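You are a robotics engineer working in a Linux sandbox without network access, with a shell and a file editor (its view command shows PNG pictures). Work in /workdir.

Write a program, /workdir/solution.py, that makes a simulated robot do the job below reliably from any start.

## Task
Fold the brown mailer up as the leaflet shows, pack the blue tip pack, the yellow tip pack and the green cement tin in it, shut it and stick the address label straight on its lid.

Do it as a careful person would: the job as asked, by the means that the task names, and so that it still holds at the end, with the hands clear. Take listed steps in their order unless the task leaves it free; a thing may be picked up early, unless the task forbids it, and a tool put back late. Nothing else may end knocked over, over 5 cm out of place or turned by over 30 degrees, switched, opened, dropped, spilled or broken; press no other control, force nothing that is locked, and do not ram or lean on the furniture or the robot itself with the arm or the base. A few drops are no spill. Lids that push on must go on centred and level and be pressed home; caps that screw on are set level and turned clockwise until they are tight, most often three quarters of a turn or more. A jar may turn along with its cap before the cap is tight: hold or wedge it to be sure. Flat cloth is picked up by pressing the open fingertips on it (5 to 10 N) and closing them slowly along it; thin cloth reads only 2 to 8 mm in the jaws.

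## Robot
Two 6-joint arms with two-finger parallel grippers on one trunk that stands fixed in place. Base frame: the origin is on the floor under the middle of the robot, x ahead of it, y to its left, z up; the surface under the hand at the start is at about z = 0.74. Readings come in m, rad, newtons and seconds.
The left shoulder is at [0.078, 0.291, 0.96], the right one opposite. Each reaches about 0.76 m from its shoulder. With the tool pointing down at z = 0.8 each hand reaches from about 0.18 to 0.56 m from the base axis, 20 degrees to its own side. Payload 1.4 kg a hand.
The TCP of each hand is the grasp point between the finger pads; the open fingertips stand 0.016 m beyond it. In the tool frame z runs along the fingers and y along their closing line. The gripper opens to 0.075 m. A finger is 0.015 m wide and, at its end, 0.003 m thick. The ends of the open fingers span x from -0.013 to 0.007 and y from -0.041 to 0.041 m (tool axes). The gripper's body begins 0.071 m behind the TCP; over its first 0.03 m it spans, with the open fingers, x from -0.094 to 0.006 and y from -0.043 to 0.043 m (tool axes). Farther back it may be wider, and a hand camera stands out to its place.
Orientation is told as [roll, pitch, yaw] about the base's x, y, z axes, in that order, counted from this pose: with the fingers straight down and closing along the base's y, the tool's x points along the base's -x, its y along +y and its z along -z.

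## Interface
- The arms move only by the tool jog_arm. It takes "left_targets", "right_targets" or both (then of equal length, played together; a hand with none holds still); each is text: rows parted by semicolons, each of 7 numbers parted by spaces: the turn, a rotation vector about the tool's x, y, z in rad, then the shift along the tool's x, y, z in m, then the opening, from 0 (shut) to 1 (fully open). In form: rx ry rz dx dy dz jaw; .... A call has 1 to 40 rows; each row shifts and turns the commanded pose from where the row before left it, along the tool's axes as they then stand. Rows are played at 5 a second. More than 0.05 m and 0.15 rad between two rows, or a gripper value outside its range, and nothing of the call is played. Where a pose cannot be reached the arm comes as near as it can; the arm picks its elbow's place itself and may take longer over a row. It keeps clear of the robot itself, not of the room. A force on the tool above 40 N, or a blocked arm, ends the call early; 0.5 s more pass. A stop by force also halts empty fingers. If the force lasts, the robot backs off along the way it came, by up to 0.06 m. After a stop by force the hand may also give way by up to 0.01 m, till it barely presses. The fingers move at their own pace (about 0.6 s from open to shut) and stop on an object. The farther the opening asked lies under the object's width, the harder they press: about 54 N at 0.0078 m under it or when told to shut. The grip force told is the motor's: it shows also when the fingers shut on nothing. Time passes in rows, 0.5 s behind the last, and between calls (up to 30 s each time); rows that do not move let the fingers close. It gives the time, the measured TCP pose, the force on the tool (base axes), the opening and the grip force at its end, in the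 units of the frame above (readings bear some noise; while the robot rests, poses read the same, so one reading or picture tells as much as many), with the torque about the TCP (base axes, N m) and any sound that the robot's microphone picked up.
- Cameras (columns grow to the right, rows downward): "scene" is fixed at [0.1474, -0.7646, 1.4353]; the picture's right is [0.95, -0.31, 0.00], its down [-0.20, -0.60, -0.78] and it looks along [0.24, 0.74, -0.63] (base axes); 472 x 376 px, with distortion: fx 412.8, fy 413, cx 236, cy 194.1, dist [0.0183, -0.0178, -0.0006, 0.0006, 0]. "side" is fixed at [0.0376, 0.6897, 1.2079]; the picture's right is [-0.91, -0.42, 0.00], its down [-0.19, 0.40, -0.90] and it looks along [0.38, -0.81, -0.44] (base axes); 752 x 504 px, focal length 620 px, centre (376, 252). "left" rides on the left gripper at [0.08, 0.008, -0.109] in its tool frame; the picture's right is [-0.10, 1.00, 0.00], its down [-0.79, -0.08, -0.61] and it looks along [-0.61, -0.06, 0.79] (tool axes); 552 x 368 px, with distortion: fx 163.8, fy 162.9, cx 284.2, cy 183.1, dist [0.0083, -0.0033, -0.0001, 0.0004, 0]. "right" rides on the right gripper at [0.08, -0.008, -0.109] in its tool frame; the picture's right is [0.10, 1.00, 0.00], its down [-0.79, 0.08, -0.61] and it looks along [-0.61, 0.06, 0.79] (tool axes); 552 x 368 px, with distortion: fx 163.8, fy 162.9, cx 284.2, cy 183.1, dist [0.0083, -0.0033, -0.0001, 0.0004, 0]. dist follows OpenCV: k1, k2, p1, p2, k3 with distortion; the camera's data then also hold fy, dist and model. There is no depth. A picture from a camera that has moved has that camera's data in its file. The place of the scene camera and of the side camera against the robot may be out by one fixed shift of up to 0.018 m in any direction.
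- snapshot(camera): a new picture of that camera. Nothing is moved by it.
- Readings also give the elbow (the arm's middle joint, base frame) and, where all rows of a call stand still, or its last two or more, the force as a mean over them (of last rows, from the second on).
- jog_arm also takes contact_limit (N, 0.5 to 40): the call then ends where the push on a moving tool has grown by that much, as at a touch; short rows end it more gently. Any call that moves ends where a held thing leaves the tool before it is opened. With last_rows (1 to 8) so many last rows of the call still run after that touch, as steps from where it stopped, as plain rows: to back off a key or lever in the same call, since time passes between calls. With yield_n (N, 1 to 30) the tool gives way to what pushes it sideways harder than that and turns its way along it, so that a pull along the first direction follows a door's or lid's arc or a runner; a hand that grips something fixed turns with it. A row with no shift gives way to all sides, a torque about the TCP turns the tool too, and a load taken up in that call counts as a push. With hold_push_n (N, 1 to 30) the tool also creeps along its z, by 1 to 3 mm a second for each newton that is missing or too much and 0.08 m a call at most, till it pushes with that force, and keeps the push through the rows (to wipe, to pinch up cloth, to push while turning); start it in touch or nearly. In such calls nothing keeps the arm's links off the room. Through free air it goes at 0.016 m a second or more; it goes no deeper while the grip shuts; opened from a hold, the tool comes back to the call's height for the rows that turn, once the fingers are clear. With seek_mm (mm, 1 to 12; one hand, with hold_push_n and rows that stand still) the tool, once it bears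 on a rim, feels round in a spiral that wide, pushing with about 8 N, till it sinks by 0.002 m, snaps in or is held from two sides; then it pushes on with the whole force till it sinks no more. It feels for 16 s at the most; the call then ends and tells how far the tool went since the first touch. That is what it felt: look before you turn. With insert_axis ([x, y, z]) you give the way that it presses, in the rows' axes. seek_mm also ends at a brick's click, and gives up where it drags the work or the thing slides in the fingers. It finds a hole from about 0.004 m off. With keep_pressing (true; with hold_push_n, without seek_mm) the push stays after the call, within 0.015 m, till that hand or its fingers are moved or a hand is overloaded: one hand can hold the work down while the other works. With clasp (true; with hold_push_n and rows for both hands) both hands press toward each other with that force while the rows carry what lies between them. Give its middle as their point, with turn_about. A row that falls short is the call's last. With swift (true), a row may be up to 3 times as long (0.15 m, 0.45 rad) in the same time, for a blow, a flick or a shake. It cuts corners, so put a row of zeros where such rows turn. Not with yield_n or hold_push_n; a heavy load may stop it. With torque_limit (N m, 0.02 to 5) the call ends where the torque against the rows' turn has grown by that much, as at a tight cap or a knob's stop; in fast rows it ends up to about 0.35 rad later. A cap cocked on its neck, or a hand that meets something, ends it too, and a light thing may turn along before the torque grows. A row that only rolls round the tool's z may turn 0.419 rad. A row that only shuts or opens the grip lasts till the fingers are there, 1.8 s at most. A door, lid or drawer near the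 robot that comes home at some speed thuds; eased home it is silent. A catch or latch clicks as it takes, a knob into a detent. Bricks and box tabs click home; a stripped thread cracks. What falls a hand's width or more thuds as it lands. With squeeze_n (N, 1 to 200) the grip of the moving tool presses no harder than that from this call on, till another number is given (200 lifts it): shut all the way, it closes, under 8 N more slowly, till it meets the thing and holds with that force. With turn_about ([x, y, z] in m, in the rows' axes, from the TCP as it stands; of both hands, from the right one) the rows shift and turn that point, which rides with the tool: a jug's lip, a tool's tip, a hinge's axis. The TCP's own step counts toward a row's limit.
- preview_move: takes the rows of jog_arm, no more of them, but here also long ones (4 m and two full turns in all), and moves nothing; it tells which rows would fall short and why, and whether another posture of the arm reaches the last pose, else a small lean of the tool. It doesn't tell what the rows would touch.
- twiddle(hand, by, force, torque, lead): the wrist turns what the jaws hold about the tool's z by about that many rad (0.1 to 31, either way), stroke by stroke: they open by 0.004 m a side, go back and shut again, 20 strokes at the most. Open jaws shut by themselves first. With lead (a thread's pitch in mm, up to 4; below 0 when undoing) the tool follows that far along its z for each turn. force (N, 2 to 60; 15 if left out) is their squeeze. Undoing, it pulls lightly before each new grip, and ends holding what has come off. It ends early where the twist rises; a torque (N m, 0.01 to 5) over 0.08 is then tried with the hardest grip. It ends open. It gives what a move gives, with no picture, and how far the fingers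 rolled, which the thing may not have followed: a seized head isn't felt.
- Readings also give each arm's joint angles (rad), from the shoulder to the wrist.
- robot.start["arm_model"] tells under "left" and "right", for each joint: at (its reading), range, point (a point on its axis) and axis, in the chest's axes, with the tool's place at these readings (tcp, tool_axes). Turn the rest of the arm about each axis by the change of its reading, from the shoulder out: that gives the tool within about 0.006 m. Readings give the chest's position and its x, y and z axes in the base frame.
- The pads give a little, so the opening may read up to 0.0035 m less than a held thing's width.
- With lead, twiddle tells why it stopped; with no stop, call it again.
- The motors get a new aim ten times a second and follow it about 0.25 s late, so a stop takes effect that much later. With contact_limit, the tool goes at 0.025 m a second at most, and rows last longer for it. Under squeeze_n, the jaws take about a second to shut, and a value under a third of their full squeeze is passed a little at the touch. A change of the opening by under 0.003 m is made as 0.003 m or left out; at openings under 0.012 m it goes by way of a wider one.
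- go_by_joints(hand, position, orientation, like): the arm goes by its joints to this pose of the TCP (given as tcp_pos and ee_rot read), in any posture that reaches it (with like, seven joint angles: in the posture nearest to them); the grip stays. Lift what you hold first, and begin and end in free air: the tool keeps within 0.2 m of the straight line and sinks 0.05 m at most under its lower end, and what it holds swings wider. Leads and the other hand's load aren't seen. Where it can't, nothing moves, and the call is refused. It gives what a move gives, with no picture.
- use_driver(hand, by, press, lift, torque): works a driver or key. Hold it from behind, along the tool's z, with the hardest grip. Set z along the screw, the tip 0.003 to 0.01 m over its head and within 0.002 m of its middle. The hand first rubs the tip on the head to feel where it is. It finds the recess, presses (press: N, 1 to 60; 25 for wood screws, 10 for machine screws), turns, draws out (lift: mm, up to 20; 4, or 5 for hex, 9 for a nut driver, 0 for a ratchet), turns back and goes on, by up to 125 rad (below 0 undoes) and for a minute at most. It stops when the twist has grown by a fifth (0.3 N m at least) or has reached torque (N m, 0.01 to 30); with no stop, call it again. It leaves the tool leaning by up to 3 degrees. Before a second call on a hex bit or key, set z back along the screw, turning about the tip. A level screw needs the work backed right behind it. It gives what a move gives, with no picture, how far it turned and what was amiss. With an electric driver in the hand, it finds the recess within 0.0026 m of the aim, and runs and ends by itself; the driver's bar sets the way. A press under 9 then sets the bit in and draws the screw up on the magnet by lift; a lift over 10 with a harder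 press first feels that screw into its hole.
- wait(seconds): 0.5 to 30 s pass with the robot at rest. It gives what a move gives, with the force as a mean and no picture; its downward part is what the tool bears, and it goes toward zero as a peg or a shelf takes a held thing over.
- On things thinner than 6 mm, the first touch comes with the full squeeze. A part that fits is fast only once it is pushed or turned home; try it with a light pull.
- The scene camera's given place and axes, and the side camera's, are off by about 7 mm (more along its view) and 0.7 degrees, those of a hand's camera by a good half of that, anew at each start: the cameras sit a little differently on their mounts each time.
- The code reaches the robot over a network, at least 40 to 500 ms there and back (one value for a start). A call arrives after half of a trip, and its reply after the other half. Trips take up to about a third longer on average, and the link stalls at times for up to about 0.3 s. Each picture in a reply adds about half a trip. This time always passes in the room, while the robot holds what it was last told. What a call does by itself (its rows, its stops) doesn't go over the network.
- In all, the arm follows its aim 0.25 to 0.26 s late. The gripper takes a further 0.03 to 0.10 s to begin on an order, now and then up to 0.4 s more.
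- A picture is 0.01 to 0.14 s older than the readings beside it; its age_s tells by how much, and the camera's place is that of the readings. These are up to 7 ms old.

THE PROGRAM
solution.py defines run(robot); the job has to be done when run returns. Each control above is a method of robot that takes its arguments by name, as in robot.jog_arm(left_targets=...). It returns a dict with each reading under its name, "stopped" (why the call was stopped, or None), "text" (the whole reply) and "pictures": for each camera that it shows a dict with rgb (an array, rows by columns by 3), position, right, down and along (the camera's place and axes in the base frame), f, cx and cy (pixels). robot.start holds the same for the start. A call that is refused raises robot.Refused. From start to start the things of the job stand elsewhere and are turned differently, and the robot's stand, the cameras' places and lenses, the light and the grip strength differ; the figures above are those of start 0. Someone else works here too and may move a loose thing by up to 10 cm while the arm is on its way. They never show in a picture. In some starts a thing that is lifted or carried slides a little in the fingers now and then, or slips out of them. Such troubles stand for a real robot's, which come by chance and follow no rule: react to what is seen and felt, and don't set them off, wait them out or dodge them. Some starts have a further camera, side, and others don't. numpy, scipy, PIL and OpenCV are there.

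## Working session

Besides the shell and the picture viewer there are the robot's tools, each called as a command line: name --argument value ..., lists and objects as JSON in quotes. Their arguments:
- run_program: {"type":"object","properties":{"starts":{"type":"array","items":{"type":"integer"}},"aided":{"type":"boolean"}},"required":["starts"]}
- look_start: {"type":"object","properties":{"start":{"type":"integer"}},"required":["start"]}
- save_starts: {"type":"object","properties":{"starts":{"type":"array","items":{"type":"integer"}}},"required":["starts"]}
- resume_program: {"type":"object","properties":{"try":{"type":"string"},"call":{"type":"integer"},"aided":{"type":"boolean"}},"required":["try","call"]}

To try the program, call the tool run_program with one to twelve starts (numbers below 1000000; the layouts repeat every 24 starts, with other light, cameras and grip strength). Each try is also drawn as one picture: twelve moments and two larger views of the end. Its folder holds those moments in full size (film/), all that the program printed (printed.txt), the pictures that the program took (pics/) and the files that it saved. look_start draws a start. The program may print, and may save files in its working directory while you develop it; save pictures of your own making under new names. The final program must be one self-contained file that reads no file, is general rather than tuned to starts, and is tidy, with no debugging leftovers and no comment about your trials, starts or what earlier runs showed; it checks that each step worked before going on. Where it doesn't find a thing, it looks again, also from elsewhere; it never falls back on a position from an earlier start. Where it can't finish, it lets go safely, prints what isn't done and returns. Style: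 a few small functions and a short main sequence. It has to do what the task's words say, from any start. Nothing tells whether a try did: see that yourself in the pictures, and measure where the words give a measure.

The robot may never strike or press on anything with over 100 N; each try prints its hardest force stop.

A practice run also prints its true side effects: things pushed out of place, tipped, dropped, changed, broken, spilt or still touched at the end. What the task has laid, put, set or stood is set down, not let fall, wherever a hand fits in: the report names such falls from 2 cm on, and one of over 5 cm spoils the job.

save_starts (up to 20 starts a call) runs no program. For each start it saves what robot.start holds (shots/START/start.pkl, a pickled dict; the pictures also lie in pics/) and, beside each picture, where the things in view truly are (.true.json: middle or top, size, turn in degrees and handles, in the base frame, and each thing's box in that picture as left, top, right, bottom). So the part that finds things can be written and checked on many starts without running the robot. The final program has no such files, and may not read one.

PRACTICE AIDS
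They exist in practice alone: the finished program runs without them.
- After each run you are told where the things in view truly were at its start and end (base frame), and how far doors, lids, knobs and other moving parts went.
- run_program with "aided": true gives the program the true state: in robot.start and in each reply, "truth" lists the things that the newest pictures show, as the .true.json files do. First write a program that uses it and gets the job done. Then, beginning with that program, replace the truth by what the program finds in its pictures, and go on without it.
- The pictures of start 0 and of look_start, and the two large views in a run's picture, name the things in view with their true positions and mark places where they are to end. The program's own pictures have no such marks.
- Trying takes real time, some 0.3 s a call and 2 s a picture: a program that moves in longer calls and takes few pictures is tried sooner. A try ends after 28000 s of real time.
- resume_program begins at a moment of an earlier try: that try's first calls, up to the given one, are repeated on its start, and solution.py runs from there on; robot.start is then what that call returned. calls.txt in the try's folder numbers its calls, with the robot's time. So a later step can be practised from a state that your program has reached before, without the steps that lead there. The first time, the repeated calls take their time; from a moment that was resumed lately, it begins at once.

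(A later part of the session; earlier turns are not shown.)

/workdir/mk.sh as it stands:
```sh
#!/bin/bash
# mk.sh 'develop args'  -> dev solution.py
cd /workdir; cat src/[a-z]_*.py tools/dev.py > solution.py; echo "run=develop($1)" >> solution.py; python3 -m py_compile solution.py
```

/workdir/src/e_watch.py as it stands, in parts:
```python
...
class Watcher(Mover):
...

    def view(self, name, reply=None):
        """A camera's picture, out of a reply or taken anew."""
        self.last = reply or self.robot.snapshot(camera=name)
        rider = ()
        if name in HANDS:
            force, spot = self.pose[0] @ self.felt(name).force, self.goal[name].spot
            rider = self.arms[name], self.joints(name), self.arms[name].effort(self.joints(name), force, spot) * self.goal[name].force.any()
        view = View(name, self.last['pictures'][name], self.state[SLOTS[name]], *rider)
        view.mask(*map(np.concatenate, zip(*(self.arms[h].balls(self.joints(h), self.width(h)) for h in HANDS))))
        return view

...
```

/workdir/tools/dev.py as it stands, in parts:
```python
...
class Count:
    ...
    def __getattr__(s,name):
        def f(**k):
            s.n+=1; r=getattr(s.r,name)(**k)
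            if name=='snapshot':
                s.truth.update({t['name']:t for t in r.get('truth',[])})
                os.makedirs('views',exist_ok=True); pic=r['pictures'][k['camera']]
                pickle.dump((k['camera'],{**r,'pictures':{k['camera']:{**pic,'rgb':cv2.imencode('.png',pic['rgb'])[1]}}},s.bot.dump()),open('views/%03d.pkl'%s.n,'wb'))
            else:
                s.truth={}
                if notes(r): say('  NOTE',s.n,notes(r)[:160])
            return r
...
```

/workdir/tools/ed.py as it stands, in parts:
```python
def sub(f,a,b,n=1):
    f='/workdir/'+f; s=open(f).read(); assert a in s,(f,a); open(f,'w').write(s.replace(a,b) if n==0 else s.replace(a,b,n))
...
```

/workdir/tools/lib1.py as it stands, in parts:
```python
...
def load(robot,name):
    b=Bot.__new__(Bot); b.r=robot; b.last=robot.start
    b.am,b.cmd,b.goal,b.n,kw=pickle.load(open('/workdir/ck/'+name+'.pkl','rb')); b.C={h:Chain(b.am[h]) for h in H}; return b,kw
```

```bash
cd /workdir && cat src/h_fold.py src/i_pack.py
```

```text
# ---------------------------------------------------------------- folding

ON_BASE = [(abs(u) * 2, (u, v)) for u, v in product((-.06, -.03, 0, .03, .06), (-.02, .01, .04))]
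ON_BACK = [(abs(u) * 2, (u, .1)) for u in (-.06, -.04, -.02, 0, .02, .04, .06)]
NEAR_FRONT = [(abs(u + .03) * 2, (u, v)) for u, v in product((-.07, -.05, -.03), (-.035, -.015))]
NEAR_BACK = [(abs(u) * 2 + (v < .06) * .05, (u, v)) for u, v in product((-.07, -.05, -.03, 0, .03, .05, .07), (.035, .09))]
AROUND_BACK = [(abs(u) * 2 + .1, (u, v)) for u, v in product((-.06, -.04, .04, .06), (-.01, .15, .19))]
MIDDLE = [(abs(u) * 2 + abs(v) * 3, (u, v)) for u, v in product((-.06, -.03, 0, .03, .06), (0, .02))]


def pad_on(name, angles, along, flip, tilt, angle, lean, depth=0., jaw=.03):
    """The pad of the rear finger behind a flap's free edge, its tip reaching by depth past that edge."""
    hinge, axis, way, up = crease(name, angles, 0)
    out, face = crease(name, angles, angle)[2:]
    leaning = turn(-axis, lean)
    R = leaning @ turn(way, tilt) @ axes(-up, axis * flip)
    corner = TIP - .006 * U * np.sign(np.round(R[:, 0] @ leaning @ up, 3))
    down = -leaning @ up if face @ leaning @ up > 0 else -out
    edge = hinge + axis * along + out * PANELS[name].reach() - face * CARD / 2
    return Aim(edge + depth * down, R, jaw, point=corner, finger=np.sign(R[:, 1] @ way))


def pads_along(name, angles, alongs, fuss=1):
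    """Places along a flap's edge and turns of the hand, with their costs."""
    return [(cost + fuss * abs(tilt) / 300, partial(pad_on, name, dict(angles), along, flip, tilt))
            for (cost, along), flip, tilt in product(alongs, (1, -1), (0, -12, 12, -24, 24, -36, 36))]


def sweeping(pad, angle):
    """A pad on the back of a flap that stands at this angle."""
    aim = pad(angle, np.interp(angle, [15, 60, 120, 165], [25, 20, 5, 3]), .013)
    return aim.by(Z * max(.002 - aim.p[2], 0))


def pinch_on(name, point, inward, flip, slant, angles):
    """Shut fingertips at a point of a panel, given on the flat blank; they point inward, turned by slant."""
    R, t = fold(angles)[name]
    return Aim(R @ [*point, CARD / 2] + t, R @ turn(Z, slant) @ axes(inward, np.cross(Z, inward) * flip))


def swung(grip, angle, weight=6):
    """A grip on a back ear, given for the upright wall, with the wall at this angle; it presses the base down."""
    aim = grip.turned(PANELS['back'].hinge, U, angle - 90)
    moment = np.interp(angle, [0, 15, 35], [0, .36, .22])
    under = np.array([aim.p[0], PANELS['back'].hinge[1] - moment / weight, aim.p[2]])
    return aim.on(aim.R.T @ (under - aim.tcp)).but(force=-weight * Z)


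class Folder(Placer):
    def pry(self, hand, name, alongs, spots, angle):
        """Lifts a flap off the table by the friction of a pad on its edge, until its crease takes a set."""
        def at(pad, a):
            way, face = crease(name, flat, a)[2:]
            return pad(a, 5 - .3 * a, jaw=.045).but(force=(-way + .3 * face * min(1, a / 14)) * push)
        flat, push = {}, 6.5
        pads, out = pads_along(name, flat, alongs, 6), crease(name, flat, 0)[2]
        pad = pads[self.team(hand, [(cost, [at(pad, 0), at(pad, angle)]) for cost, pad in pads],
                             [{name: 0}, {name: angle}], flap(name), spots, 4 * out)][1]
        start = pad(0, 5, jaw=.045)
        self.approach(hand, start.by(out * .01 + Z * .03))
        self.move(**{hand: [start.by(out * .006 + Z * .004), start.by(out * .005, force=-3 * Z)]}, step=.01, push=1.5)
        floor = Z * self.felt(hand).p[2]
        self.trace('floor', hand)
        ramp = (.004, 1, 1.5), (.002, 2, 1), (0, 3, 1), (0, 3, 10), (0, push, 10)
        self.move(**{hand: [start.by(floor + out * d, force=-inward * out - down * Z) for d, inward, down in ramp]}, push=1.5, brace=True)
        self.trace('seated', hand)
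        self.move(**{hand: [at(pad, a).by(floor) for a in steps(0, angle, 3)]}, step=.006, push=1.5, brace=True)
        self.trace('pried', hand)
        end = self.aim(hand).but(force=NONE)
        self.move(**{hand: [end.by(out * .008), end.by(out * .03 + Z * .015)]}, brace=True)
        self.check(flap(name)[-1], .55 * (angle - 11), 9)

    def get_behind(self, hand, at, start, out):
        behind = at(start).by(out * .02)
        self.approach(hand, behind.by(Z * .04))
        self.move(**{hand: [behind, at(start)]}, step=.01)

    def overbend(self, hand, name, alongs, spots, angle):
        """Pushes a flap that stands off the table over onto its neighbour, and lets it come back upright."""
        start, out = self.angles[name], crease(name, self.angles, 0)[2]
        pads, marks = pads_along(name, self.angles, alongs), np.linspace(start, angle, 6)
        at = partial(sweeping, pads[self.team(hand, [(cost, [sweeping(pad, a) for a in marks]) for cost, pad in pads],
                                              [{name: a} for a in marks], flap(name), spots, 3 * out)][1])
        self.get_behind(hand, at, start, out)
        self.follow(hand, at, steps(start, angle, 14), 14)
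        self.trace('over', hand)
        self.move(**{hand: [at(a) for a in steps(angle, angle * .44, 10)]}, brace=True)
        self.move(**{hand: at(angle * .44).by(out * .005 + Z * .04)})
        self.check(name, angle * .51, angle * .4)

    def start_front(self):
        """Gets a fingertip under the raised right front ear, lifts the front wall by the ear's root and sets the ear flat again."""
        def at(pad, a):
            out, face = crease('front', {}, a)[2:]
            return pad(a, np.interp(a, [20, 85], [28, 8]), .008).but(
                force=-out * np.interp(a, [40, 85], [3, 0]) + face * np.interp(a, [0, 14, 40], [0, 4, 2.5]))

        def pinched(pad, a):
            hinge, axis = crease(ear, {'front': 85})[:2]
            return pad(85, 5, .015, CARD).on(TIP).by(.011 * U, jaw=0).turned(hinge, axis, a)
        ear, start, pads = 'right front ear', self.angles['front'], pads_along('front', {}, [(0, -.104)], 20)
        options = [(cost, [at(pad, 5), at(pad, 50), pinched(pad, -30)]) for cost, pad in pads]
        pad = pads[self.team('right', options, [{}, {'front': 50}, {'front': 85}], ['front', ear], NEAR_FRONT, -3 * V)][1]
        if start > 9:
            self.get_behind('right', lambda a: at(pad, a).but(force=NONE), start, -V)
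        else:
            entry = pad(0, 30).by([.022, .002, .003])
            self.approach('right', entry.by(-V * .01 + Z * .03))
            self.move(right=entry.by(-V * .006), step=.01)
            entry = entry.by(V * .005 + Z * (entry.p[2] - self.felt('right').p[2]))
            self.move(right=[entry.but(force=2 * V), entry.by(-.021 * U, force=[-3, 3, 1])], step=.005, push=1, brace=True)
            self.trace('wedged', 'right')
        self.follow('right', partial(at, pad), [max(start, 5)] + [a for a in (12, 22, 35, 50, 67, 85) if a > start + 3])
        self.move(right=[pinched(pad, 0).but(jaw=.02), pinched(pad, 0)], step=.006, squeeze=200, brace=True)
        self.grasped('right')
        eased = pinched(pad, -10)
        self.move(right=[eased, pinched(pad, -30), eased, eased.but(jaw=.04), eased.by(Z * .035, jaw=.04)])
        self.angles[ear] = 0
        self.check('front', 45, 15)

    def stand_front(self):
        ear = 'right front ear'
        self.settle()
        if self.angles['front'] < 9 and self.angles[ear] < 9:
            self.pry('right', ear, [(0, -.012), (.05, 0)], NEAR_FRONT, 42)
        if self.angles['front'] < 9 or self.angles[ear] > 9:
            self.start_front()
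        if self.angles['front'] < 60:
            self.overbend('right', 'front', [(abs(u) * 2, u) for u in (-.07, -.05, -.03, .03, .05, .07)], ON_BASE, 148)

    def turn_front_ear(self, hand):
        """Pinches an ear of the standing front wall and turns it in, far past square, so that it stays in."""
        def at(flip, slant, a):
            return pinch_on(ear, (SIDES[hand] * .128, -.111), V, flip, slant, {'front': self.angles['front'] + 5, ear: a})
        ear, far = hand + ' front ear', [(0, (-SIDES[hand] * u, v)) for u, v in ((.06, 0), (.06, .1), (.135, 0))]
        self.settle()
        start, wall = self.angles[ear], {'front': self.angles['front'] + 5}
        ways = list(product((1, -1), range(-30, 31, 10), (max(start, first) for first in (10, 22, 34))))
        options = [((abs(slant) + first) / 200, [at(flip, slant, a) for a in np.linspace(first, 157, 5)]) for flip, slant, first in ways]
        *way, first = ways[self.team(hand, options, [{**wall, ear: a} for a in np.linspace(start, 157, 5)], [ear, 'front'], far)]
        at = partial(at, *way)
        astride = at(first).but(p=at((start + first) / 2).p, jaw=.045)
        self.approach(hand, astride.by(-astride.R[:, 2] * .04))
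        self.move(**{hand: [astride, at(first)]}, step=.01, squeeze=200)
        self.grasped(hand)
        self.move(**{hand: [at(a) for a in steps(first, 157, 10)]})
        self.trace('turned', hand)
        free = at(85).but(jaw=.025)
        self.move(**{hand: [at(a) for a in steps(157, 85, 10)] + [free, free.by(-free.R[:, 2] * .04)]})
        self.check(ear, 82, 60)

    def stand_back_ear(self, hand):
        ear, alongs = hand + ' back ear', [(0, SIDES[hand] * .008)]
        self.settle()
        if self.angles[ear] < 9:
            self.pry(hand, ear, alongs, NEAR_BACK, 50)
        self.overbend(hand, ear, alongs, NEAR_BACK + AROUND_BACK, 176)

    def start_side(self, hand):
        """Raises an inner wall, pushes it upright, pinches it and lifts the outer wall by it."""
        def lifted(pad, a, upright=90):
            hinge = crease(top, {outer: a})[0]
            return pad(upright, 90 - upright, .018, CARD).on(TIP).by(hinge - PANELS[top].hinge, jaw=0)
        out, (outer, top, inner) = SIDES[hand] * U, flap(hand + ' outer')
        self.settle()
        if self.angles[outer] > 20:
            return
        if self.angles[top] + self.angles[inner] < 9:
            self.pry(hand, top, [(0, 0), (.1, .025), (.1, -.025)], MIDDLE, 55)
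        start, pads = self.angles[outer] + self.angles[top] + self.angles[inner], pads_along(top, {}, [(0, 0)], 3)
        options = [(cost, [sweeping(pad, start), lifted(pad, 0), lifted(pad, 88)]) for cost, pad in pads]
        states = [{}, {top: 90, inner: 0}, {outer: 88, top: 2, inner: 0}]
        pad = pads[self.team(hand, options, states, flap(outer), MIDDLE, 3 * out)][1]
        self.get_behind(hand, partial(sweeping, pad), start, out)
        self.follow(hand, partial(sweeping, pad), steps(start, 88, 16))
        self.move(**{hand: [lifted(pad, 5).but(jaw=.015), lifted(pad, 5)]}, step=.01, squeeze=200, brace=True)
        self.grasped(hand)
        self.follow(hand, partial(lifted, pad), steps(5, 88, 14))
        end = lifted(pad, 50, 70)
        self.move(**{hand: [lifted(pad, 70, 80), end, end.but(jaw=.05), end.by(-end.R[:, 2] * .04, jaw=.05)]}, brace=True)
        self.angles.update({top: 4, inner: 19})
        self.check(outer, 39, 20)

    def raise_back(self, hand, angle):
        """Pinches a standing back ear, takes the back wall over from the other hand and swings it up to an angle."""
        start = self.angles['back']
        grips = [Aim([SIDES[hand] * .095, .034, .036], leaning(90 - start + tilt)) for tilt in range(-15, 36, 5)]
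        marks = np.linspace(start, angle, 4)
        options = [(k / 50, [swung(g, a) for a in marks]) for k, g in enumerate(grips)]
        grip = grips[self.pick(hand, options, [{'back': a} for a in marks], [hand + ' back ear', 'back'])]
        self.pinch(hand, swung(grip, start))
        if self.goal[OTHER[hand]].force.any():
            self.let_go(OTHER[hand])
        self.move(**{hand: [swung(grip, a) for a in steps(start, angle, 4)]})
        self.trace('swung', hand)
        self.angles['back'] = angle

    def hold_walls(self):
        """The left hand draws the front wall upright with one fingertip on its ear, and sets the other tip on the back ear."""
        def edge(wall, point, angle):
            R, t = fold({**self.angles, wall: angle})[f'left {wall} ear']
            return R @ [*point, CARD / 2] + t

        def at(flip, lean, a, share=0., weight=4):
            span = edge('back', (-.122, .1256), 88) - front(88)
            y = flip * unit(span)
            x = turn(span, -lean) @ unit(np.cross(y, -Z))
            return Aim(front(a) + share * span, np.c_[x, y, np.cross(x, y)], norm(span) - CARD, -weight * Z,
                       TIP + V * flip * norm(span) * (share - .5))
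        self.look('left', 'scene', spans={'front': (55, 90)})
        front, start, ways = partial(edge, 'front', (-.139, -.1168)), self.angles['front'], list(product((1, -1), (0, 6, 12, 18)))
        options = [(lean / 100, [at(flip, lean, a) for a in (start, 88)]) for flip, lean in ways]
        roller = Aim([.09, -.034, .077], leaning(30), force=-34 * Z, point=PALM)
        at = partial(at, *ways[self.pick('left', options, [{}, {'front': 88}], ['front', 'left front ear', 'left back ear'], roller)])
        self.touch_down('left', at(start), push=2)
        self.trace('on', 'left')
        self.move(left=[at(a).but(force=V * .7 - 4 * Z) for a in steps(start, 88, 3)] + [at(88, .75, 12)], push=3)
        self.trace('both', 'left')
        self.let_go('right')
        self.angles.update(back=88, front=88)
        self.look('right', *self.fixed, spans={'front': (60, 95), 'back': (40, 95)})
        if min(self.angles['front'], self.angles['back']) < 81:
            raise Failed('the walls are not held upright')

    def roll(self, hand):
        """Pushes a side flap up and over the ears, squeezes its inner wall against the outer one and presses it home."""
        def state(a):
            outer = min(a - bent, 90)
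            top = np.interp(a - outer, [0, 90, 180], [0, 25, 70])
            return dict(zip(parts, (outer, top, a - outer - top)))

        def at(v, tilt, a):
            R, t = fold(state(a))[parts[2]]
            point = R @ [s * np.interp(a, [75, 110], [.234, .226]), v, -np.interp(a, [150, 200], [.003, 0])] + t
            lean = np.interp(a, [60, 110, 190, 245], [35, 25, 20, 0])
            hand_axes = turn(s * V, lean) @ leaning(tilt)
            jaw = (np.interp(a, [170, 195, 260], [.12, .104, .1]) - s * point[0]) / np.cos(rad(lean))
            jaw = np.interp(a, [65, 115], [0, OPEN]) if a < 180 else jaw
            return Aim(point, hand_axes, np.clip(jaw, 0, OPEN), finger=-s * np.sign(hand_axes[0, 1]))

        def palm(v, tilt):
            return Aim([s * .095, v - .027, .077], leaning(tilt), .012, point=PALM)
        s, parts, ears = SIDES[hand], flap(hand + ' outer'), [hand + ' front ear', hand + ' back ear']
        bent = self.angles[parts[1]] + self.angles[parts[2]]
        start, ways = self.angles[parts[0]] + bent, list(product((-.014, -.007), (26, 29, 32)))
        marks = np.linspace(start, 265, 8)
        options = [(tilt / 100, [at(v, tilt, a) for a in marks] + [palm(v, tilt)]) for v, tilt in ways]
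        way = ways[self.pick(hand, options, [state(a) for a in (*marks, 265)], parts + ears)]
        self.get_behind(hand, partial(at, *way), start, s * U)
        self.angles.update(state(150))
        self.follow(hand, partial(at, *way), [a for a in steps(start, 180, 17) if start < 175] + [194, 208, 222, 236, 250], 20)
        self.move(**{hand: self.aim(hand).on(TIP).but(jaw=0, force=NONE)}, squeeze=200)
        self.grasped(hand, .005, .016)
        self.latch(hand, palm(*way).by(U * (self.felt(hand).p[0] - s * .095)))
        self.locked.update(dict.fromkeys(parts + ears + ['front', 'back'], 89.6))
        self.angles.update(self.locked)

    def latch(self, hand, home):
        """Presses a rolled wall down with the palm while the fingers squeeze it and let it go, till its tabs click."""
        light, firm, clicks = home.but(force=-10 * Z), home.but(force=-36 * Z), self.clicks
        self.move(**{hand: [self.aim(hand).but(jaw=.012), home.by(Z * .008), home.by(Z * .003), light]}, step=.005, push=5)
        for peak in 0, 40, 44, 48:
            self.move(**{hand: [light] + [light.but(jaw=0)] * 5 + [firm.but(jaw=0)] * 2}, push=5, squeeze=7)
            self.trace('press', hand)
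            self.move(**{hand: [firm.but(jaw=.015)] * 3})
            if peak and self.clicks == clicks:
                self.shove(hand, peak)
            if self.clicks > clicks:
                return self.move(**{hand: home.but(force=-15 * Z, jaw=0)}, squeeze=30)
        raise Failed(f'the {hand} wall has not clicked home')

    def close_right(self):
        self.settle()
        self.park('right')
        if self.angles['back'] < 30:
            self.raise_back('left', np.interp(self.state[POSE][1], [-.1, 0], [36, 46]))
        self.raise_back('right', 88)
        self.hold_walls()
        self.roll('right')
        self.let_go('left', self.goal['left'].jaw + .004)

    def close_left(self):
        if not self.holding('right'):
            self.settle()
            self.move(right=self.take_wall('right').but(force=-13 * Z))
        self.look('left', 'scene', spans={'left outer': (20, 70)})
        self.roll('left')
        self.let_go('right', back=.08)
        self.let_go('left', back=.08)


# ---------------------------------------------------------------- packing

def filling(name):
    """Spheres that fill an item, about its middle."""
    size = np.array(SIZES[name])
    return np.array([(*np.array([i, j, 0]) * (size / 2 - .009), .011) for i, j in product(np.linspace(-1, 1, 4), (-1, 0, 1))])


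class Packer(Folder):
    def grips(self, name):
        """Ways to take an item off the table that fit the hand into the mailer too: the grip and its tilt."""
        centre, yaw = self.place_of(name)
        for heading, tilt in product(range(0, 360, 20) if name == TIN else (yaw - 90, yaw + 90), (22, 26, 30, 34, 38)):
            offset = np.interp(tilt, [20, 40], [-.022, .012]) * (name != TIN)
            yield Aim(centre * [1, 1, 0] + turn(Z, heading) @ V * offset + .007 * Z, leaning(tilt, heading), OPEN), tilt

    def best_grip(self, name):
        """The index of the best of the grips, or None if there is no room for any."""
        options = [(abs(tilt - 30) / 100, [aim, aim.by(Z * .06)]) for aim, tilt in self.grips(name)]
        with suppress(Failed):
            best = self.rank('left', options, [{}], [name])[0]
            return best.index if best.grade > .3 else None

    def fetch(self, name):
        """Slides an item to where the hand can grip it, beside the mailer."""
        beside = laid_at([self.state[POSE]], np.array([(-.13, v, 0) for v in np.linspace(-.08, .08, 9)]))
        goal = self.refuge(name, beside, np.array([.43, self.state[POSE][1] + .2, TABLE]))
        if goal is None:
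            raise Failed(f'there is no room to fetch the {name}')
        self.shift(name, goal, True)

    def pick_up(self, name):
        """Takes an item off the table; if it is out of reach, it is slid closer first."""
        self.locate(name)
        if self.best_grip(name) is None:
            self.fetch(name)
        choice = self.best_grip(name)
        if choice is None:
            raise Failed(f'there is no room to grip the {name}')
        self.approach('left', list(self.grips(name))[choice][0].by(Z * .05), look=False)
        yaw = self.things[name].yaw
        self.sight('left', name)
        self.things[name] = self.things[name]._replace(yaw=yaw + (self.things[name].yaw - yaw + 90) % 180 - 90)
        (grip, self.tilt), width = list(self.grips(name))[choice], SIZES[name][1]
        self.move(left=[grip.by(Z * .04), grip.by(Z * .01), grip] + [grip.but(jaw=width - .012)] * 4, step=.012, squeeze=12)
        self.grasped('left', width - .005, width + .003)
        (centre, yaw), load = self.place_of(name), filling(name)
        load[:, :3] = (load[:, :3] @ turn(Z, yaw).T + centre - grip.tcp) @ grip.R
        self.arms['left'].load, self.loads['left'] = load, Load(self.goal['left'], width - .005, width + .003)
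        del self.things[name]
        self.move(left=self.aim('left').by(Z * .04))

    def pack(self, name, u, floor):
        """Takes an item off the table and sets it down in the mailer."""
        if not self.carries('left'):
            if self.attempt and self.inside(name):
                return
            self.settle()
            self.pick_up(name)
        width = SIZES[name][1]
        down = Aim([u, np.interp(self.tilt, [20, 40], [-.019, .015]), floor + .007], leaning(self.tilt), width - .012)
        above = down.but(p=[*down.p[:2], .105])
        self.approach('left', above.but(p=[-.2, down.p[1] - .03, .105]))
        self.grasped('left', width - .005, width + .003)
        self.move(left=[above.by(-V * .012), above.but(p=[*down.p[:2], .088])], step=.03)
        self.look('left')
        self.move(left=[down.by(Z * .006), down.but(force=-2 * Z)], step=.008)
        self.trace('down', 'left')
        self.unload('left')
        free = down.but(jaw=width + .007)
        self.move(left=[down, free, free, above.but(jaw=free.jaw)], step=.015)
        if not self.inside(name):
            raise Failed(f'the {name} is not in the mailer')

    def inside(self, name):
        """Looks into the mailer from above, and tells whether an item's colour shows there."""
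        self.travel('left', Aim([0, .02, .13], leaning(15), OPEN))
        view, (R, t) = self.view('left'), self.pose
        mouth = np.linspace(-.085, .085, 120)[:, None, None] * U + np.linspace(-.052, .052, 74)[:, None] * V + Z * .02
        area = np.nansum(sample(view.strength(name), view.project(mouth @ R.T + t)) > .5) * 2
        self.trace('inside', name, area)
        return area > 150

    def pack_all(self):
        """Two items go side by side on the floor, the third on top of them."""
        self.park('right')
        along, waiting = self.pose[0][:, 0], list(ITEMS)
        self.home = self.state[POSE] - along * self.state[POSE][1] / along[1]
        for u, floor in (.034, CARD), (-.034, CARD), (0, .021):
            waiting.sort(key=lambda name: (self.best_grip(name) is None, self.things[name].centre[0]))
            self.persist(partial(self.pack, waiting.pop(0), u, floor), tries=5)
```

```bash
cd /workdir && cat src/j_shut.py src/k_label.py src/z_main.py tools/load.py tools/ed.py
```

```text
# ---------------------------------------------------------------- shutting

class Shutter(Packer):
    def hold_tuck(self, hand):
        """Pinches the tuck flap from the side and presses the mailer down by it. Gives the aims that turn the flap."""
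        def at(slant, a):
            aim = pinch_on('tuck', (s * .057, .272), -s * U, -s, s * slant, {**self.angles, 'tuck': a})
            return aim.on(TIP - .018 * aim.R.T @ crease('tuck', self.angles, a)[2]).but(force=-9 * Z)
        s, start, slants = SIDES[hand], self.angles['tuck'], range(20, 71, 10)
        marks, beside = np.linspace(start, 84 if hand == 'right' else start, 4), s * .05 * U
        options = [(abs(slant - 45) / 300, [at(slant, start).by(beside)] + [at(slant, a) for a in marks]) for slant in slants]
        at = partial(at, slants[self.pick(hand, options, [{'tuck': a} for a in (start, *marks)], ['tuck'])])
        self.pinch(hand, at(start), way=beside)
        self.move(**{hand: at(start)})
        return at

    def bend_wing(self, hand, angle=165):
        """Sweeps a wing forward and over, so that it stays square to the lid."""
        def at(pad, a):
            return pad(a, np.interp(a, [0, 60], [60, 38]), .015)
        name = hand + ' wing'
        start, (out, up) = self.angles[name], crease(name, self.angles, 0)[2:]
        pads, marks = pads_along(name, self.angles, [(0, SIDES[hand] * -.008)]), np.linspace(start, angle, 6)
        at = partial(at, pads[self.pick(hand, [(cost, [at(pad, a) for a in marks]) for cost, pad in pads],
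                                        [{name: a} for a in marks], [name, 'lid'])][1])
        behind = at(start).by(-crease(name, self.angles)[3] * .008)
        self.approach(hand, behind.by(out * .045))
        self.move(**{hand: [behind, at(start)]}, step=.012)
        self.follow(hand, at, steps(start, angle, 22), 12)
        self.trace('over', hand)
        self.move(**{hand: [at(a) for a in steps(angle, 85, 10)] + [at(85).by(out * .008 + up * .04)]})
        self.check(name, 86, 70)

    def bend_right_wing(self):
        self.home = MIDWAY
        self.settle(.01)
        self.look('left', 'scene', spans={'lid': (-5, 20)})
        self.hold_tuck('left')
        self.bend_wing('right')
        self.let_go('left')

    def bend_left_wing_and_tuck(self):
        """The hand that holds the tuck flap then turns it forward, which breaks its crease in."""
        self.settle()
        at = self.hold_tuck('right')
        if self.angles['left wing'] < 70:
            self.bend_wing('left')
        self.move(right=[at(a) for a in (*steps(self.angles['tuck'], 84, 8), *steps(84, 45, 10))])
        self.let_go('right')
        self.check('tuck', 40, 20)

    def corner(self, lid, tuck):
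        """Where the near fingertip bears on the tuck flap, the lid's front corner, and where the far tip bears on the lid."""
        crest, _, way, inside = crease('tuck', {**self.angles, 'lid': lid}, tuck)
        along, under = crease('lid', self.angles, lid)[2:]
        return crest + way * .035 - inside * CARD / 2, crest - under * CARD / 2, crest - along * .027 - under * CARD / 2

    def forked(self, u, swing, lid, tuck, play=.008):
        """The near fingertip on the tuck flap, and the far finger behind the lid."""
        near, *behind = self.corner(lid, tuck)
        R = turn(U, max(lid, 22)) @ turn(V, swing) @ axes(-Z, U * np.sign(u))
        far = np.sign(R[1, 1])
        span = ((behind - near) @ R[:, 1] * far).max() + play
        return Aim(near + u * U, R, span, -Z * np.interp(tuck, [50, 100], [0, 5]), finger=-far)

    def shut_lid(self):
        """Folds the tuck flap in between two fingers, and swings the lid down until the flap is behind the front wall."""
        self.settle()
        self.park('right')
        lid, tuck = self.angles['lid'], self.angles['tuck']
        leant, held = max(lid, 4), max(lid, 22)
        marks = [(lid, tuck), (leant, 90), (leant, 120), (held, 140, 0), (68, 140, 0)]
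        ways = list(product((-.02, -.04), (0, -12, -24, -36)))
        options = [(abs(swing) / 200, [self.forked(u, swing, *m) for m in marks]) for u, swing in ways]
        way = ways[self.pick('left', options, [{'lid': m[0], 'tuck': m[1]} for m in marks], ['lid', 'tuck'])]
        at = partial(self.forked, *way)
        self.approach('left', at(lid, tuck).by(turn(U, lid) @ [0, .012, .02]))
        self.follow('left', partial(at, leant), steps(tuck, 120, 22))
        self.move(left=[at(max(lid, 12), 130, .004), at(held, 140, 0)], step=.01, squeeze=200)
        self.angles.update(lid=held, tuck=140)
        self.trace('sandwich', 'left')
        hinge, grip = crease('lid', self.angles)[0], self.felt('left')
        self.move(left=[grip.turned(hinge, U, a - held).but(force=-Z * np.interp(a, [26, 45], [6, 3])) for a in steps(held, 68, 6)], step=.01)
        self.trace('swung', 'left')
        self.press_lid(way[0], turn(U, -22) @ at(0, 0).R)
        self.angles.update(lid=90, tuck=89)
        self.look('left', *self.fixed, spans={'lid': (30, 92)})
        if self.angles['lid'] < 85:
            raise Failed('the lid has not stayed shut')
        self.locked.update(dict.fromkeys(flap('lid'), 90))

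    def press_lid(self, u, upright):
        """Lets the tuck flap spring against the front wall, and pushes the lid home with the far finger."""
        def at(lid, tilt, jaw, force=4):
            return Aim(self.corner(lid, 0)[2] + u * U, turn(U, tilt) @ upright, jaw, -force * Z, finger=np.sign(upright[1, 1]))

        def easing(tuck):
            near, _, far = self.corner(68, tuck)
            return at(68, deg(np.arctan2((far - near)[2], (far - near)[1])), norm(far - near) if tuck > 120 else .036)
        self.move(left=[easing(a) for a in (138, 125, 110)] + [at(68, 14, .038)], step=.01)
        self.move(left=at(68, 14, .07))
        self.move(left=[at(a, 14, .07, 5) for a in steps(68, 90, 4)], step=.004)
        self.move(left=[at(90, 14, .07, 15)] * 2, push=3)
        self.trace('closed', 'left')
        self.leave('left')


# ---------------------------------------------------------------- the label

BITE, LIP, LABEL_AT = .012, .03, .02
LAYING = {1: MIDWAY, -1: np.array([.44, -.02, -42])}


def slanting(yaw, pitch, flip):
    """Tool axes with one finger above the other, pointing ahead and down; flip tells the camera's side."""
    return turn(Z, yaw) @ turn(U, -pitch) @ axes(V, U * flip)


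def laid(flip, pitch, slope):
    """The pinch when the label's far edge is in its place on the lid and its body slopes up from there."""
    def rise(a):
        return Z * np.sin(rad(a)) - V * np.cos(rad(a))
    length = SIZES[LABEL][1]
    far = [LABEL_AT, length / 2 - .001 - slope / 8000, LID + .0005]
    return Aim(far + (length - LIP) * rise(slope) + (LIP - BITE) * rise(pitch), slanting(0, pitch, flip))


class Labeller(Shutter):
    def lifting(self, flip, pitch, lift):
        """The lower finger under the label's free end, which it has lifted by an angle."""
        centre, yaw = self.place_of(LABEL)
        R, way = slanting(yaw, pitch, flip), turn(Z, yaw) @ V
        edge = centre - way * (SIZES[LABEL][1] / 2 - LIP + LIP * np.cos(rad(lift))) + Z * LIP * np.sin(rad(lift))
        return Aim(edge, R, np.interp(pitch, [25, 60], [.028, .05]), point=TIP - BITE * Z, finger=-np.sign(R[:, 1] @ (Z + way)))

    def below(self, flip, pitch, back=0.):
        aim = self.lifting(flip, pitch, 0)
        return aim.by(-Z * np.interp(pitch, [25, 80], [.008, .003]) - back * np.cos(rad(pitch)) ** .5 * unit(aim.R[:, 2] * [1, 1, 0]))

    def best_lift(self, flips):
        """The side for the camera and the pitch with which the hand gets at the label best."""
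        ways = list(product(flips, range(25, 85, 5)))
        options = [(pitch / 100 + (flip < 0) * .15, [self.below(flip, pitch, .025), self.below(flip, pitch),
                                                     self.lifting(flip, pitch, pitch).but(jaw=0)]) for flip, pitch in ways]
        best = self.rank('right', options, [{}], [LABEL, 'feeder'])[0]
        self.trace('pair', best, best)
        self.trace('lift', *ways[best.index])
        return ways[best.index]

    def present_lid(self):
        """Turns the mailer so that the hand can lay the label on it the way it has to take it."""
        self.park(*HANDS)
        self.locate(LABEL)
        self.flip = self.best_lift(LAYING)[0]
        self.home = LAYING[self.flip]
        self.settle(.015)

    def take_label(self):
        """Lifts the label's free end with the lower finger, pinches it and peels the label off."""
        self.park(*HANDS)
        self.locate(LABEL)
        way = flip, pitch = self.best_lift([self.flip])
        self.approach('right', self.below(*way, .025).by(Z * .04), look=False)
        self.sight('right', LABEL)
        self.move(right=[self.below(*way, .025), self.below(*way)], step=.01)
        self.move(right=[self.lifting(*way, a) for a in steps(0, .6 * pitch, 8)], step=.004)
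        held = self.lifting(*way, .7 * pitch).but(jaw=0)
        self.move(right=[held] * 4, squeeze=20)
        self.grasped('right', .00015, .003)
        self.loads['right'] = Load(self.goal['right'], .00015, .003)
        self.move(right=held.by(unit(held.R[:, 2] * [1, 1, 0]) * .024 + Z * .09), step=.008)
        self.grasped('right', .00015, .003)

    def stick_label(self):
        """Lays the label on the lid, pins it there with the other hand and draws the fingers off it."""
        if not self.carries('right'):
            self.take_label()
        self.look('left', *self.fixed)
        pitches, pins = (22, 26, 30, 35, 40, 45), self.stands('left', [(0, (LABEL_AT, v)) for v in (.03, .042)], height=LID)
        ways = [partial(laid, self.flip, pitch) for pitch in pitches]
        options = [(pitch / 100, [at(0), at(0).by(-V * .04), at(40)]) for pitch, at in zip(pitches, ways)]
        choice, pin = self.pair(self.rank('right', options, [{}], ['lid', 'front', 'tuck']), self.rank('left', pins, [{}], ['lid'], keep=100))
        at = ways[choice]
        self.approach('right', at(40).by(Z * .03))
        self.move(right=[at(a) for a in steps(40, -1, 5)], step=.005)
        self.unload('right')
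        self.touch_down('left', pins[pin][1][0].but(force=-14 * Z), look=False)
        free = at(-1).on(TIP, -np.sign(at(0).R[2, 1])).but(jaw=.012)
        self.move(right=[free, free, free.by(-V * .045)], step=.004)
        self.move(right=free.by(-V * .045 + Z * .05))
        self.leave('left')

    def press_label(self):
        """Presses the label on, row by row."""
        rows = [Aim([LABEL_AT, v, LID], leaning(25, -25 if self.flip > 0 else -45), .04, -7 * Z, HEEL) for v in np.linspace(.047, -.047, 8)]
        self.park('right')
        self.approach('left', rows[0].by(Z * .03))
        self.move(left=[aim for row in rows for aim in (row.by(Z * .004, force=NONE), row.but(force=NONE), row, row,
                                                        row.by(Z * .007, force=NONE))], push=4)
        self.move(left=self.aim('left').by(Z * .04))


# ---------------------------------------------------------------- the job

def fold_up(bot):
    bot.persist(bot.calibrate)
    bot.persist(bot.survey)
    bot.persist(bot.lay_out)
    bot.persist(bot.stand_front, 'front', 'right front ear', tries=6)
    for hand in 'right', 'left':
        bot.persist(partial(bot.turn_front_ear, hand), hand + ' front ear')
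    for hand in 'left', 'right':
        bot.persist(partial(bot.stand_back_ear, hand), hand + ' back ear')
    for hand in 'right', 'left':
        bot.persist(partial(bot.start_side, hand), hand + ' outer', hand + ' inner')
    bot.persist(bot.close_right, 'back', 'front', *flap('right outer'))
    bot.persist(bot.close_left, *flap('left outer'))


def shut(bot):
    bot.persist(bot.bend_right_wing, 'right wing')
    bot.persist(bot.bend_left_wing_and_tuck, 'left wing', 'tuck')
    bot.persist(bot.shut_lid, 'lid', 'tuck')


def label(bot):
    bot.persist(bot.present_lid)
    bot.persist(bot.stick_label)
    bot.persist(bot.press_label)


def run(robot):
    bot = Labeller(robot)
    job = [('fold the mailer', fold_up), ('pack it', Packer.pack_all), ('shut it', shut), ('label it', label)]
    try:
        while job:
            job[0][1](bot)
            job.pop(0)
    except (Failed, robot.Refused) as trouble:
        print(f'Not done, as {trouble}:', ', '.join(name for name, _ in job))
    bot.put_back()
import sys,pickle,glob,json,time
for f in 'a_math b_arm c_box d_see e_move e_watch'.split(): exec(compile(open(f'/workdir/src/{f}.py').read(),f,'exec'))
np.set_printoptions(precision=2,suppress=True,linewidth=200)
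class Rb:
    def __init__(s,start): s.start=pickle.load(open(f'/workdir/shots/{start}/start.pkl','rb'))
def things(s): return {t['name']:t for f in glob.glob(f'/workdir/shots/{s}/pics/*.true.json') for t in json.load(open(f))['things']}
def draw(w,view,k=1):
    im=cv2.resize(np.clip(view.rgb,0,255).astype('u1')[...,::-1],None,fx=k,fy=k); hid=cv2.resize(np.isnan(view.open).astype('u1'),None,fx=k,fy=k)>0; im[hid,0]=im[hid,0]//2+60
    solid=Solid(w.pose,w.angles); _,P,out=view.rim(solid)
    allp=apply(solid.turns[RIM_PANEL],RIM_POINT)+solid.shifts[RIM_PANEL]
    put=lambda p,c:[cv2.circle(im,tuple(np.round((q+.5)*k-.5).astype(int)),k//2,c,-1) for q in p if abs(q).max()<3000]
    put(view.project(allp),(255,255,0))
    if len(P):
        px,n,pl=view.across(P,out); d=view.card_edges(px,n,np.full(len(P),2.5)); put(px[np.isfinite(d)],(0,255,0)); put(px[~np.isfinite(d)],(0,0,255))
    return im
def mont(ims,cols,W=552,H=368,out='/workdir/v/m.png'):
    ims=[cv2.resize(i,(W,H),interpolation=cv2.INTER_AREA) if i.shape[:2]!=(H,W) else i for i in ims]; ims+=[ims[0]*0]*(-len(ims)%cols)
    cv2.imwrite(out,np.vstack([np.hstack(ims[i:i+cols]) for i in range(0,len(ims),cols)]))
def sub(f,a,b,n=1):
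    f='/workdir/'+f; s=open(f).read(); assert a in s,(f,a); open(f,'w').write(s.replace(a,b) if n==0 else s.replace(a,b,n))
def between(f,a,b,new):
    f='/workdir/'+f; s=open(f).read(); i=s.index(a); j=s.index(b,i) if b else len(s); open(f,'w').write(s[:i]+new+s[j:])
```

```bash
cd /workdir && ./mk.sh 'stop=10'
```

```text
(no output)
```

run_program --starts '[11,0]' --aided true

```text
start 11: the program crashed; ended at 0 s after 1 calls; force stops 0; side effects: none; picture: runs/089_start11/film.png
truly, at the start (base frame, m): brown mailer middle [0.421, -0.001, 0.741], turned -98.0 degrees; blue tip pack middle [0.369, 0.274, 0.749], turned -116.0 degrees; brown mailer inside top [0.425, -0.001, 0.743], turned -98.0 degrees; yellow tip pack middle [0.551, 0.285, 0.749], turned 166.0 degrees; green cement tin middle [0.632, 0.184, 0.748], turned 66.0 degrees; address label middle [0.54, -0.367, 0.815], turned -99.0 degrees; brown mailer right front ear middle [0.313, -0.107, 0.741], turned to -0.0 degrees (shut 90.0, open 0.0); brown mailer right outer wall middle [0.402, -0.135, 0.741], turned to -0.0 degrees (shut 90.0, open 0.0); brown mailer right wall top middle [0.396, -0.174, 0.741], turned to 0.0 degrees (shut 90.0, open 0.0); brown mailer right inner wall middle [0.391, -0.213, 0.741], turned to 0.0 degrees (shut 90.0, open 0.0); brown mailer front wall middle [0.329, 0.012, 0.741], turned to -0.0 degrees (shut 90.0, open 0.0); brown mailer right back ear middle [0.495, -0.133, 0.741], turned to 0.0 degrees (shut 90.0, open 0.0); brown mailer back wall middle [0.513, -0.014, 0.741], turned to -0.0 degrees (shut 90.0, open 0.0); brown mailer left front ear middle [0.347, 0.131, 0.741], turned to -0.0 degrees (shut 90.0, open 0.0); brown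 mailer right lid wing middle [0.587, -0.139, 0.741], turned to 0.0 degrees (shut 90.0, open 0.0); brown mailer left outer wall middle [0.439, 0.133, 0.741], turned to -0.0 degrees (shut 90.0, open 0.0)
truly, at the end (base frame, m): brown mailer middle [0.421, -0.001, 0.741], turned -98.0 degrees; blue tip pack middle [0.369, 0.274, 0.749], turned -116.0 degrees; brown mailer inside top [0.425, -0.001, 0.743], turned -98.0 degrees; yellow tip pack middle [0.551, 0.285, 0.749], turned 166.0 degrees; green cement tin middle [0.632, 0.184, 0.748], turned 66.0 degrees; address label middle [0.54, -0.367, 0.815], turned -99.0 degrees; brown mailer right front ear middle [0.313, -0.107, 0.741], turned to -0.0 degrees (shut 90.0, open 0.0); brown mailer right outer wall middle [0.402, -0.135, 0.741], turned to -0.0 degrees (shut 90.0, open 0.0); brown mailer right wall top middle [0.396, -0.174, 0.741], turned to 0.0 degrees (shut 90.0, open 0.0); brown mailer right inner wall middle [0.391, -0.213, 0.741], turned to 0.0 degrees (shut 90.0, open 0.0); brown mailer front wall middle [0.329, 0.012, 0.741], turned to -0.0 degrees (shut 90.0, open 0.0); brown mailer right back ear middle [0.495, -0.133, 0.741], turned to 0.0 degrees (shut 90.0, open 0.0); brown mailer back wall middle [0.513, -0.014, 0.741], turned to -0.0 degrees (shut 90.0, open 0.0); brown mailer left front ear middle [0.347, 0.131, 0.741], turned to -0.0 degrees (shut 90.0, open 0.0); brown mailer right lid wing middle [0.587, -0.139, 0.741], turned to 0.0 degrees (shut 90.0, open 0.0); brown mailer left outer wall middle [0.439, 0.133, 0.741], turned to -0.0 degrees (shut 90.0, open 0.0)
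truly, parts that move: brown mailer right front ear turns from 90 (shut) to 0 (open) degrees: -0 at the start, -0 to -0 on the way, -0 at the end; brown mailer right outer wall turns from 90 (shut) to 0 (open) degrees: -0 at the start, -0 to -0 on the way, -0 at the end; brown mailer right wall top turns from 90 (shut) to 0 (open) degrees: 0 at the start, 0 to 0 on the way, 0 at the end; brown mailer right inner wall turns from 90 (shut) to 0 (open) degrees: 0 at the start, 0 to 0 on the way, 0 at the end; brown mailer front wall turns from 90 (shut) to 0 (open) degrees: -0 at the start, -0 to -0 on the way, -0 at the end; brown mailer right back ear turns from 90 (shut) to 0 (open) degrees: 0 at the start, 0 to 0 on the way, 0 at the end; brown mailer back wall turns from 90 (shut) to 0 (open) degrees: -0 at the start, -0 to -0 on the way, -0 at the end; brown mailer left front ear turns from 90 (shut) to 0 (open) degrees: -0 at the start, -0 to -0 on the way, -0 at the end
Traceback (most recent call last):
  File "solution.py", line 2058, in run
    fold_up(bot); Packer.pack_all(bot) if bot.skip<=15 else setattr(bot,"stage",15); shut(bot); label(bot); bot.back_off(); say('DONE',bot.last['t'])
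    ~~~~~~~^^^^^
  File "solution.py", line 1935, in fold_up
    bot.persist(bot.calibrate)
    ~~~~~~~~~~~^^^^^^^^^^^^^^^
  File "solution.py", line 2021, in persist
    Labeller.persist(s,logged,*a,**k)
    ~~~~~~~~~~~~~~~~^^^^^^^^^^^^^^^^^
  File "solution.py", line 1118, in persist
    return step()
  File "solution.py", line 2019, in logged
    try: return step()
                ~~~~^^
  File "solution.py", line 1130, in calibrate
    views = [self.view(name) for name in (*HANDS, *self.fixed)]
             ~~~~~~~~~^^^^^^
  File "solution.py", line 833, in view
    force, spot = self.pose[0] @ self.felt(name).force, self.goal[name].spot
                                 ~~~~~~~~~^^^^^^
  File "solution.py", line 621, in felt
    arm, goal, q = self.arms[hand], self.goal[hand], self.joints(hand)
                                                     ~~~~~~~~~~~^^^^^^
  File "solution.py", line 603, in joints
    return np.array(self.last[hand + '_joint angles'])[JOINTS]
                    ~~~~~~~~~^^^^^^^^^^^^^^^^^^^^^^^^
KeyError: 'left_joint angles'

start 0: the program crashed; ended at 0 s after 1 calls; force stops 0; side effects: none; picture: runs/089_start0/film.png
truly, at the start (base frame, m): brown mailer middle [0.39, -0.083, 0.741], turned -34.0 degrees; blue tip pack middle [0.248, 0.186, 0.749], turned -69.0 degrees; brown mailer inside top [0.392, -0.08, 0.743], turned -34.0 degrees; yellow tip pack middle [0.379, 0.224, 0.749], turned 100.0 degrees; green cement tin middle [0.645, 0.208, 0.748], turned 44.0 degrees; address label middle [0.302, -0.386, 0.815], turned -101.0 degrees; brown mailer front wall middle [0.338, -0.16, 0.741], turned to 0.0 degrees (shut 90.0, open 0.0); brown mailer left front ear middle [0.239, -0.092, 0.741], turned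 to -0.0 degrees (shut 90.0, open 0.0); brown mailer left outer wall middle [0.278, -0.008, 0.741], turned to -0.0 degrees (shut 90.0, open 0.0); brown mailer left wall top middle [0.245, 0.014, 0.741], turned to 0.0 degrees (shut 90.0, open 0.0); brown mailer right front ear middle [0.439, -0.227, 0.741], turned to -0.0 degrees (shut 90.0, open 0.0); brown mailer back wall middle [0.442, -0.006, 0.741], turned to -0.0 degrees (shut 90.0, open 0.0); brown mailer left back ear middle [0.342, 0.06, 0.741], turned to 0.0 degrees (shut 90.0, open 0.0); brown mailer left lid wing middle [0.398, 0.133, 0.741], turned to 0.0 degrees (shut 90.0, open 0.0); brown mailer left inner wall middle [0.213, 0.036, 0.741], turned to 0.0 degrees (shut 90.0, open 0.0); brown mailer right outer wall middle [0.502, -0.159, 0.741], turned to -0.0 degrees (shut 90.0, open 0.0)
truly, at the end (base frame, m): brown mailer middle [0.39, -0.083, 0.741], turned -34.0 degrees; blue tip pack middle [0.248, 0.186, 0.749], turned -69.0 degrees; brown mailer inside top [0.392, -0.08, 0.743], turned -34.0 degrees; yellow tip pack middle [0.379, 0.224, 0.749], turned 100.0 degrees; green cement tin middle [0.645, 0.208, 0.748], turned 44.0 degrees; address label middle [0.302, -0.386, 0.815], turned -101.0 degrees; brown mailer front wall middle [0.338, -0.16, 0.741], turned to 0.0 degrees (shut 90.0, open 0.0); brown mailer left front ear middle [0.239, -0.092, 0.741], turned to -0.0 degrees (shut 90.0, open 0.0); brown mailer left outer wall middle [0.278, -0.008, 0.741], turned to -0.0 degrees (shut 90.0, open 0.0); brown mailer left wall top middle [0.245, 0.014, 0.741], turned to 0.0 degrees (shut 90.0, open 0.0); brown mailer right front ear middle [0.439, -0.227, 0.741], turned to -0.0 degrees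 (shut 90.0, open 0.0); brown mailer back wall middle [0.442, -0.006, 0.741], turned to -0.0 degrees (shut 90.0, open 0.0); brown mailer left back ear middle [0.342, 0.06, 0.741], turned to 0.0 degrees (shut 90.0, open 0.0); brown mailer left lid wing middle [0.398, 0.133, 0.741], turned to 0.0 degrees (shut 90.0, open 0.0); brown mailer left inner wall middle [0.213, 0.036, 0.741], turned to 0.0 degrees (shut 90.0, open 0.0); brown mailer right outer wall middle [0.502, -0.159, 0.741], turned to -0.0 degrees (shut 90.0, open 0.0)
truly, parts that move: brown mailer front wall turns from 90 (shut) to 0 (open) degrees: 0 at the start, 0 to 0 on the way, 0 at the end; brown mailer left front ear turns from 90 (shut) to 0 (open) degrees: -0 at the start, -0 to -0 on the way, -0 at the end; brown mailer left outer wall turns from 90 (shut) to 0 (open) degrees: -0 at the start, -0 to -0 on the way, -0 at the end; brown mailer left wall top turns from 90 (shut) to 0 (open) degrees: 0 at the start, 0 to 0 on the way, 0 at the end; brown mailer right front ear turns from 90 (shut) to 0 (open) degrees: -0 at the start, -0 to -0 on the way, -0 at the end; brown mailer back wall turns from 90 (shut) to 0 (open) degrees: -0 at the start, -0 to -0 on the way, -0 at the end; brown mailer left back ear turns from 90 (shut) to 0 (open) degrees: 0 at the start, 0 to 0 on the way, 0 at the end; brown mailer left lid wing turns from 90 (shut) to 0 (open) degrees: 0 at the start, 0 to 0 on the way, 0 at the end
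Traceback (most recent call last):
  File "solution.py", line 2058, in run
    fold_up(bot); Packer.pack_all(bot) if bot.skip<=15 else setattr(bot,"stage",15); shut(bot); label(bot); bot.back_off(); say('DONE',bot.last['t'])
    ~~~~~~~^^^^^
  File "solution.py", line 1935, in fold_up
    bot.persist(bot.calibrate)
    ~~~~~~~~~~~^^^^^^^^^^^^^^^
  File "solution.py", line 2021, in persist
    Labeller.persist(s,logged,*a,**k)
    ~~~~~~~~~~~~~~~~^^^^^^^^^^^^^^^^^
  File "solution.py", line 1118, in persist
    return step()
  File "solution.py", line 2019, in logged
    try: return step()
                ~~~~^^
  File "solution.py", line 1130, in calibrate
    views = [self.view(name) for name in (*HANDS, *self.fixed)]
             ~~~~~~~~~^^^^^^
  File "solution.py", line 833, in view
    force, spot = self.pose[0] @ self.felt(name).force, self.goal[name].spot
                                 ~~~~~~~~~^^^^^^
  File "solution.py", line 621, in felt
    arm, goal, q = self.arms[hand], self.goal[hand], self.joints(hand)
                                                     ~~~~~~~~~~~^^^^^^
  File "solution.py", line 603, in joints
    return np.array(self.last[hand + '_joint angles'])[JOINTS]
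                    ~~~~~~~~~^^^^^^^^^^^^^^^^^^^^^^^^
KeyError: 'left_joint angles'
```

```bash
cd /workdir && python3 -c "
import pickle
c,r,d=pickle.load(open('runs/089_start11/views/001.pkl','rb'))
for k,v in r.items(): print(k, (str(v)[:500] if k=='text' else str(v)[:60]) if k!='pictures' else {n:list(p) for n,p in v.items()})
"; ls runs/089_start11 runs/089_start11/pics; ls runs/089_start0/pics
```

```text
stopped None
text taken
taken 
truth [{'name': 'brown mailer', 'centre': [0.421, -0.001, 0.741], 
pictures {'left': ['position', 'right', 'down', 'along', 'f', 'cx', 'cy', 'fy', 'dist', 'model', 'age_s', 'rgb']}
runs/089_start11:
calls.txt
film
film.png
log.txt
pics
printed.txt
solution.py
views

runs/089_start11/pics:
000_left.json
000_left.png
000_right.json
000_right.png
000_scene.json
000_scene.png
000_side.json
000_side.png
001_left.json
001_left.png
000_left.json
000_left.png
000_right.json
000_right.png
000_scene.json
000_scene.png
000_side.json
000_side.png
001_left.json
001_left.png
```

```bash
cd /workdir && cat > /tmp/e.py <<'E'
from ed import *
sub('src/e_watch.py','''    def view(self, name, reply=None):
        """A camera's picture, out of a reply or taken anew."""
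        self.last = reply or self.robot.snapshot(camera=name)
        rider = ()
''','''    def view(self, name):
        """A new picture of a camera."""
        picture, rider = self.robot.snapshot(camera=name)['pictures'][name], ()
''')
sub('src/e_watch.py',"self.last['pictures'][name]","picture")
sub('tools/dev.py',"{**r,'pictures'","{**s.bot.last,**r,'pictures'")
E
PYTHONPATH=tools python3 /tmp/e.py && grep -n "view(.*,.*)" src/*.py | grep -v "for " | head; ./mk.sh 'stop=10'
```

```text
src/e_watch.py:46:    def view(self, name):
src/f_hand.py:185:        self.find(name, [view, self.view('scene')], view)
```

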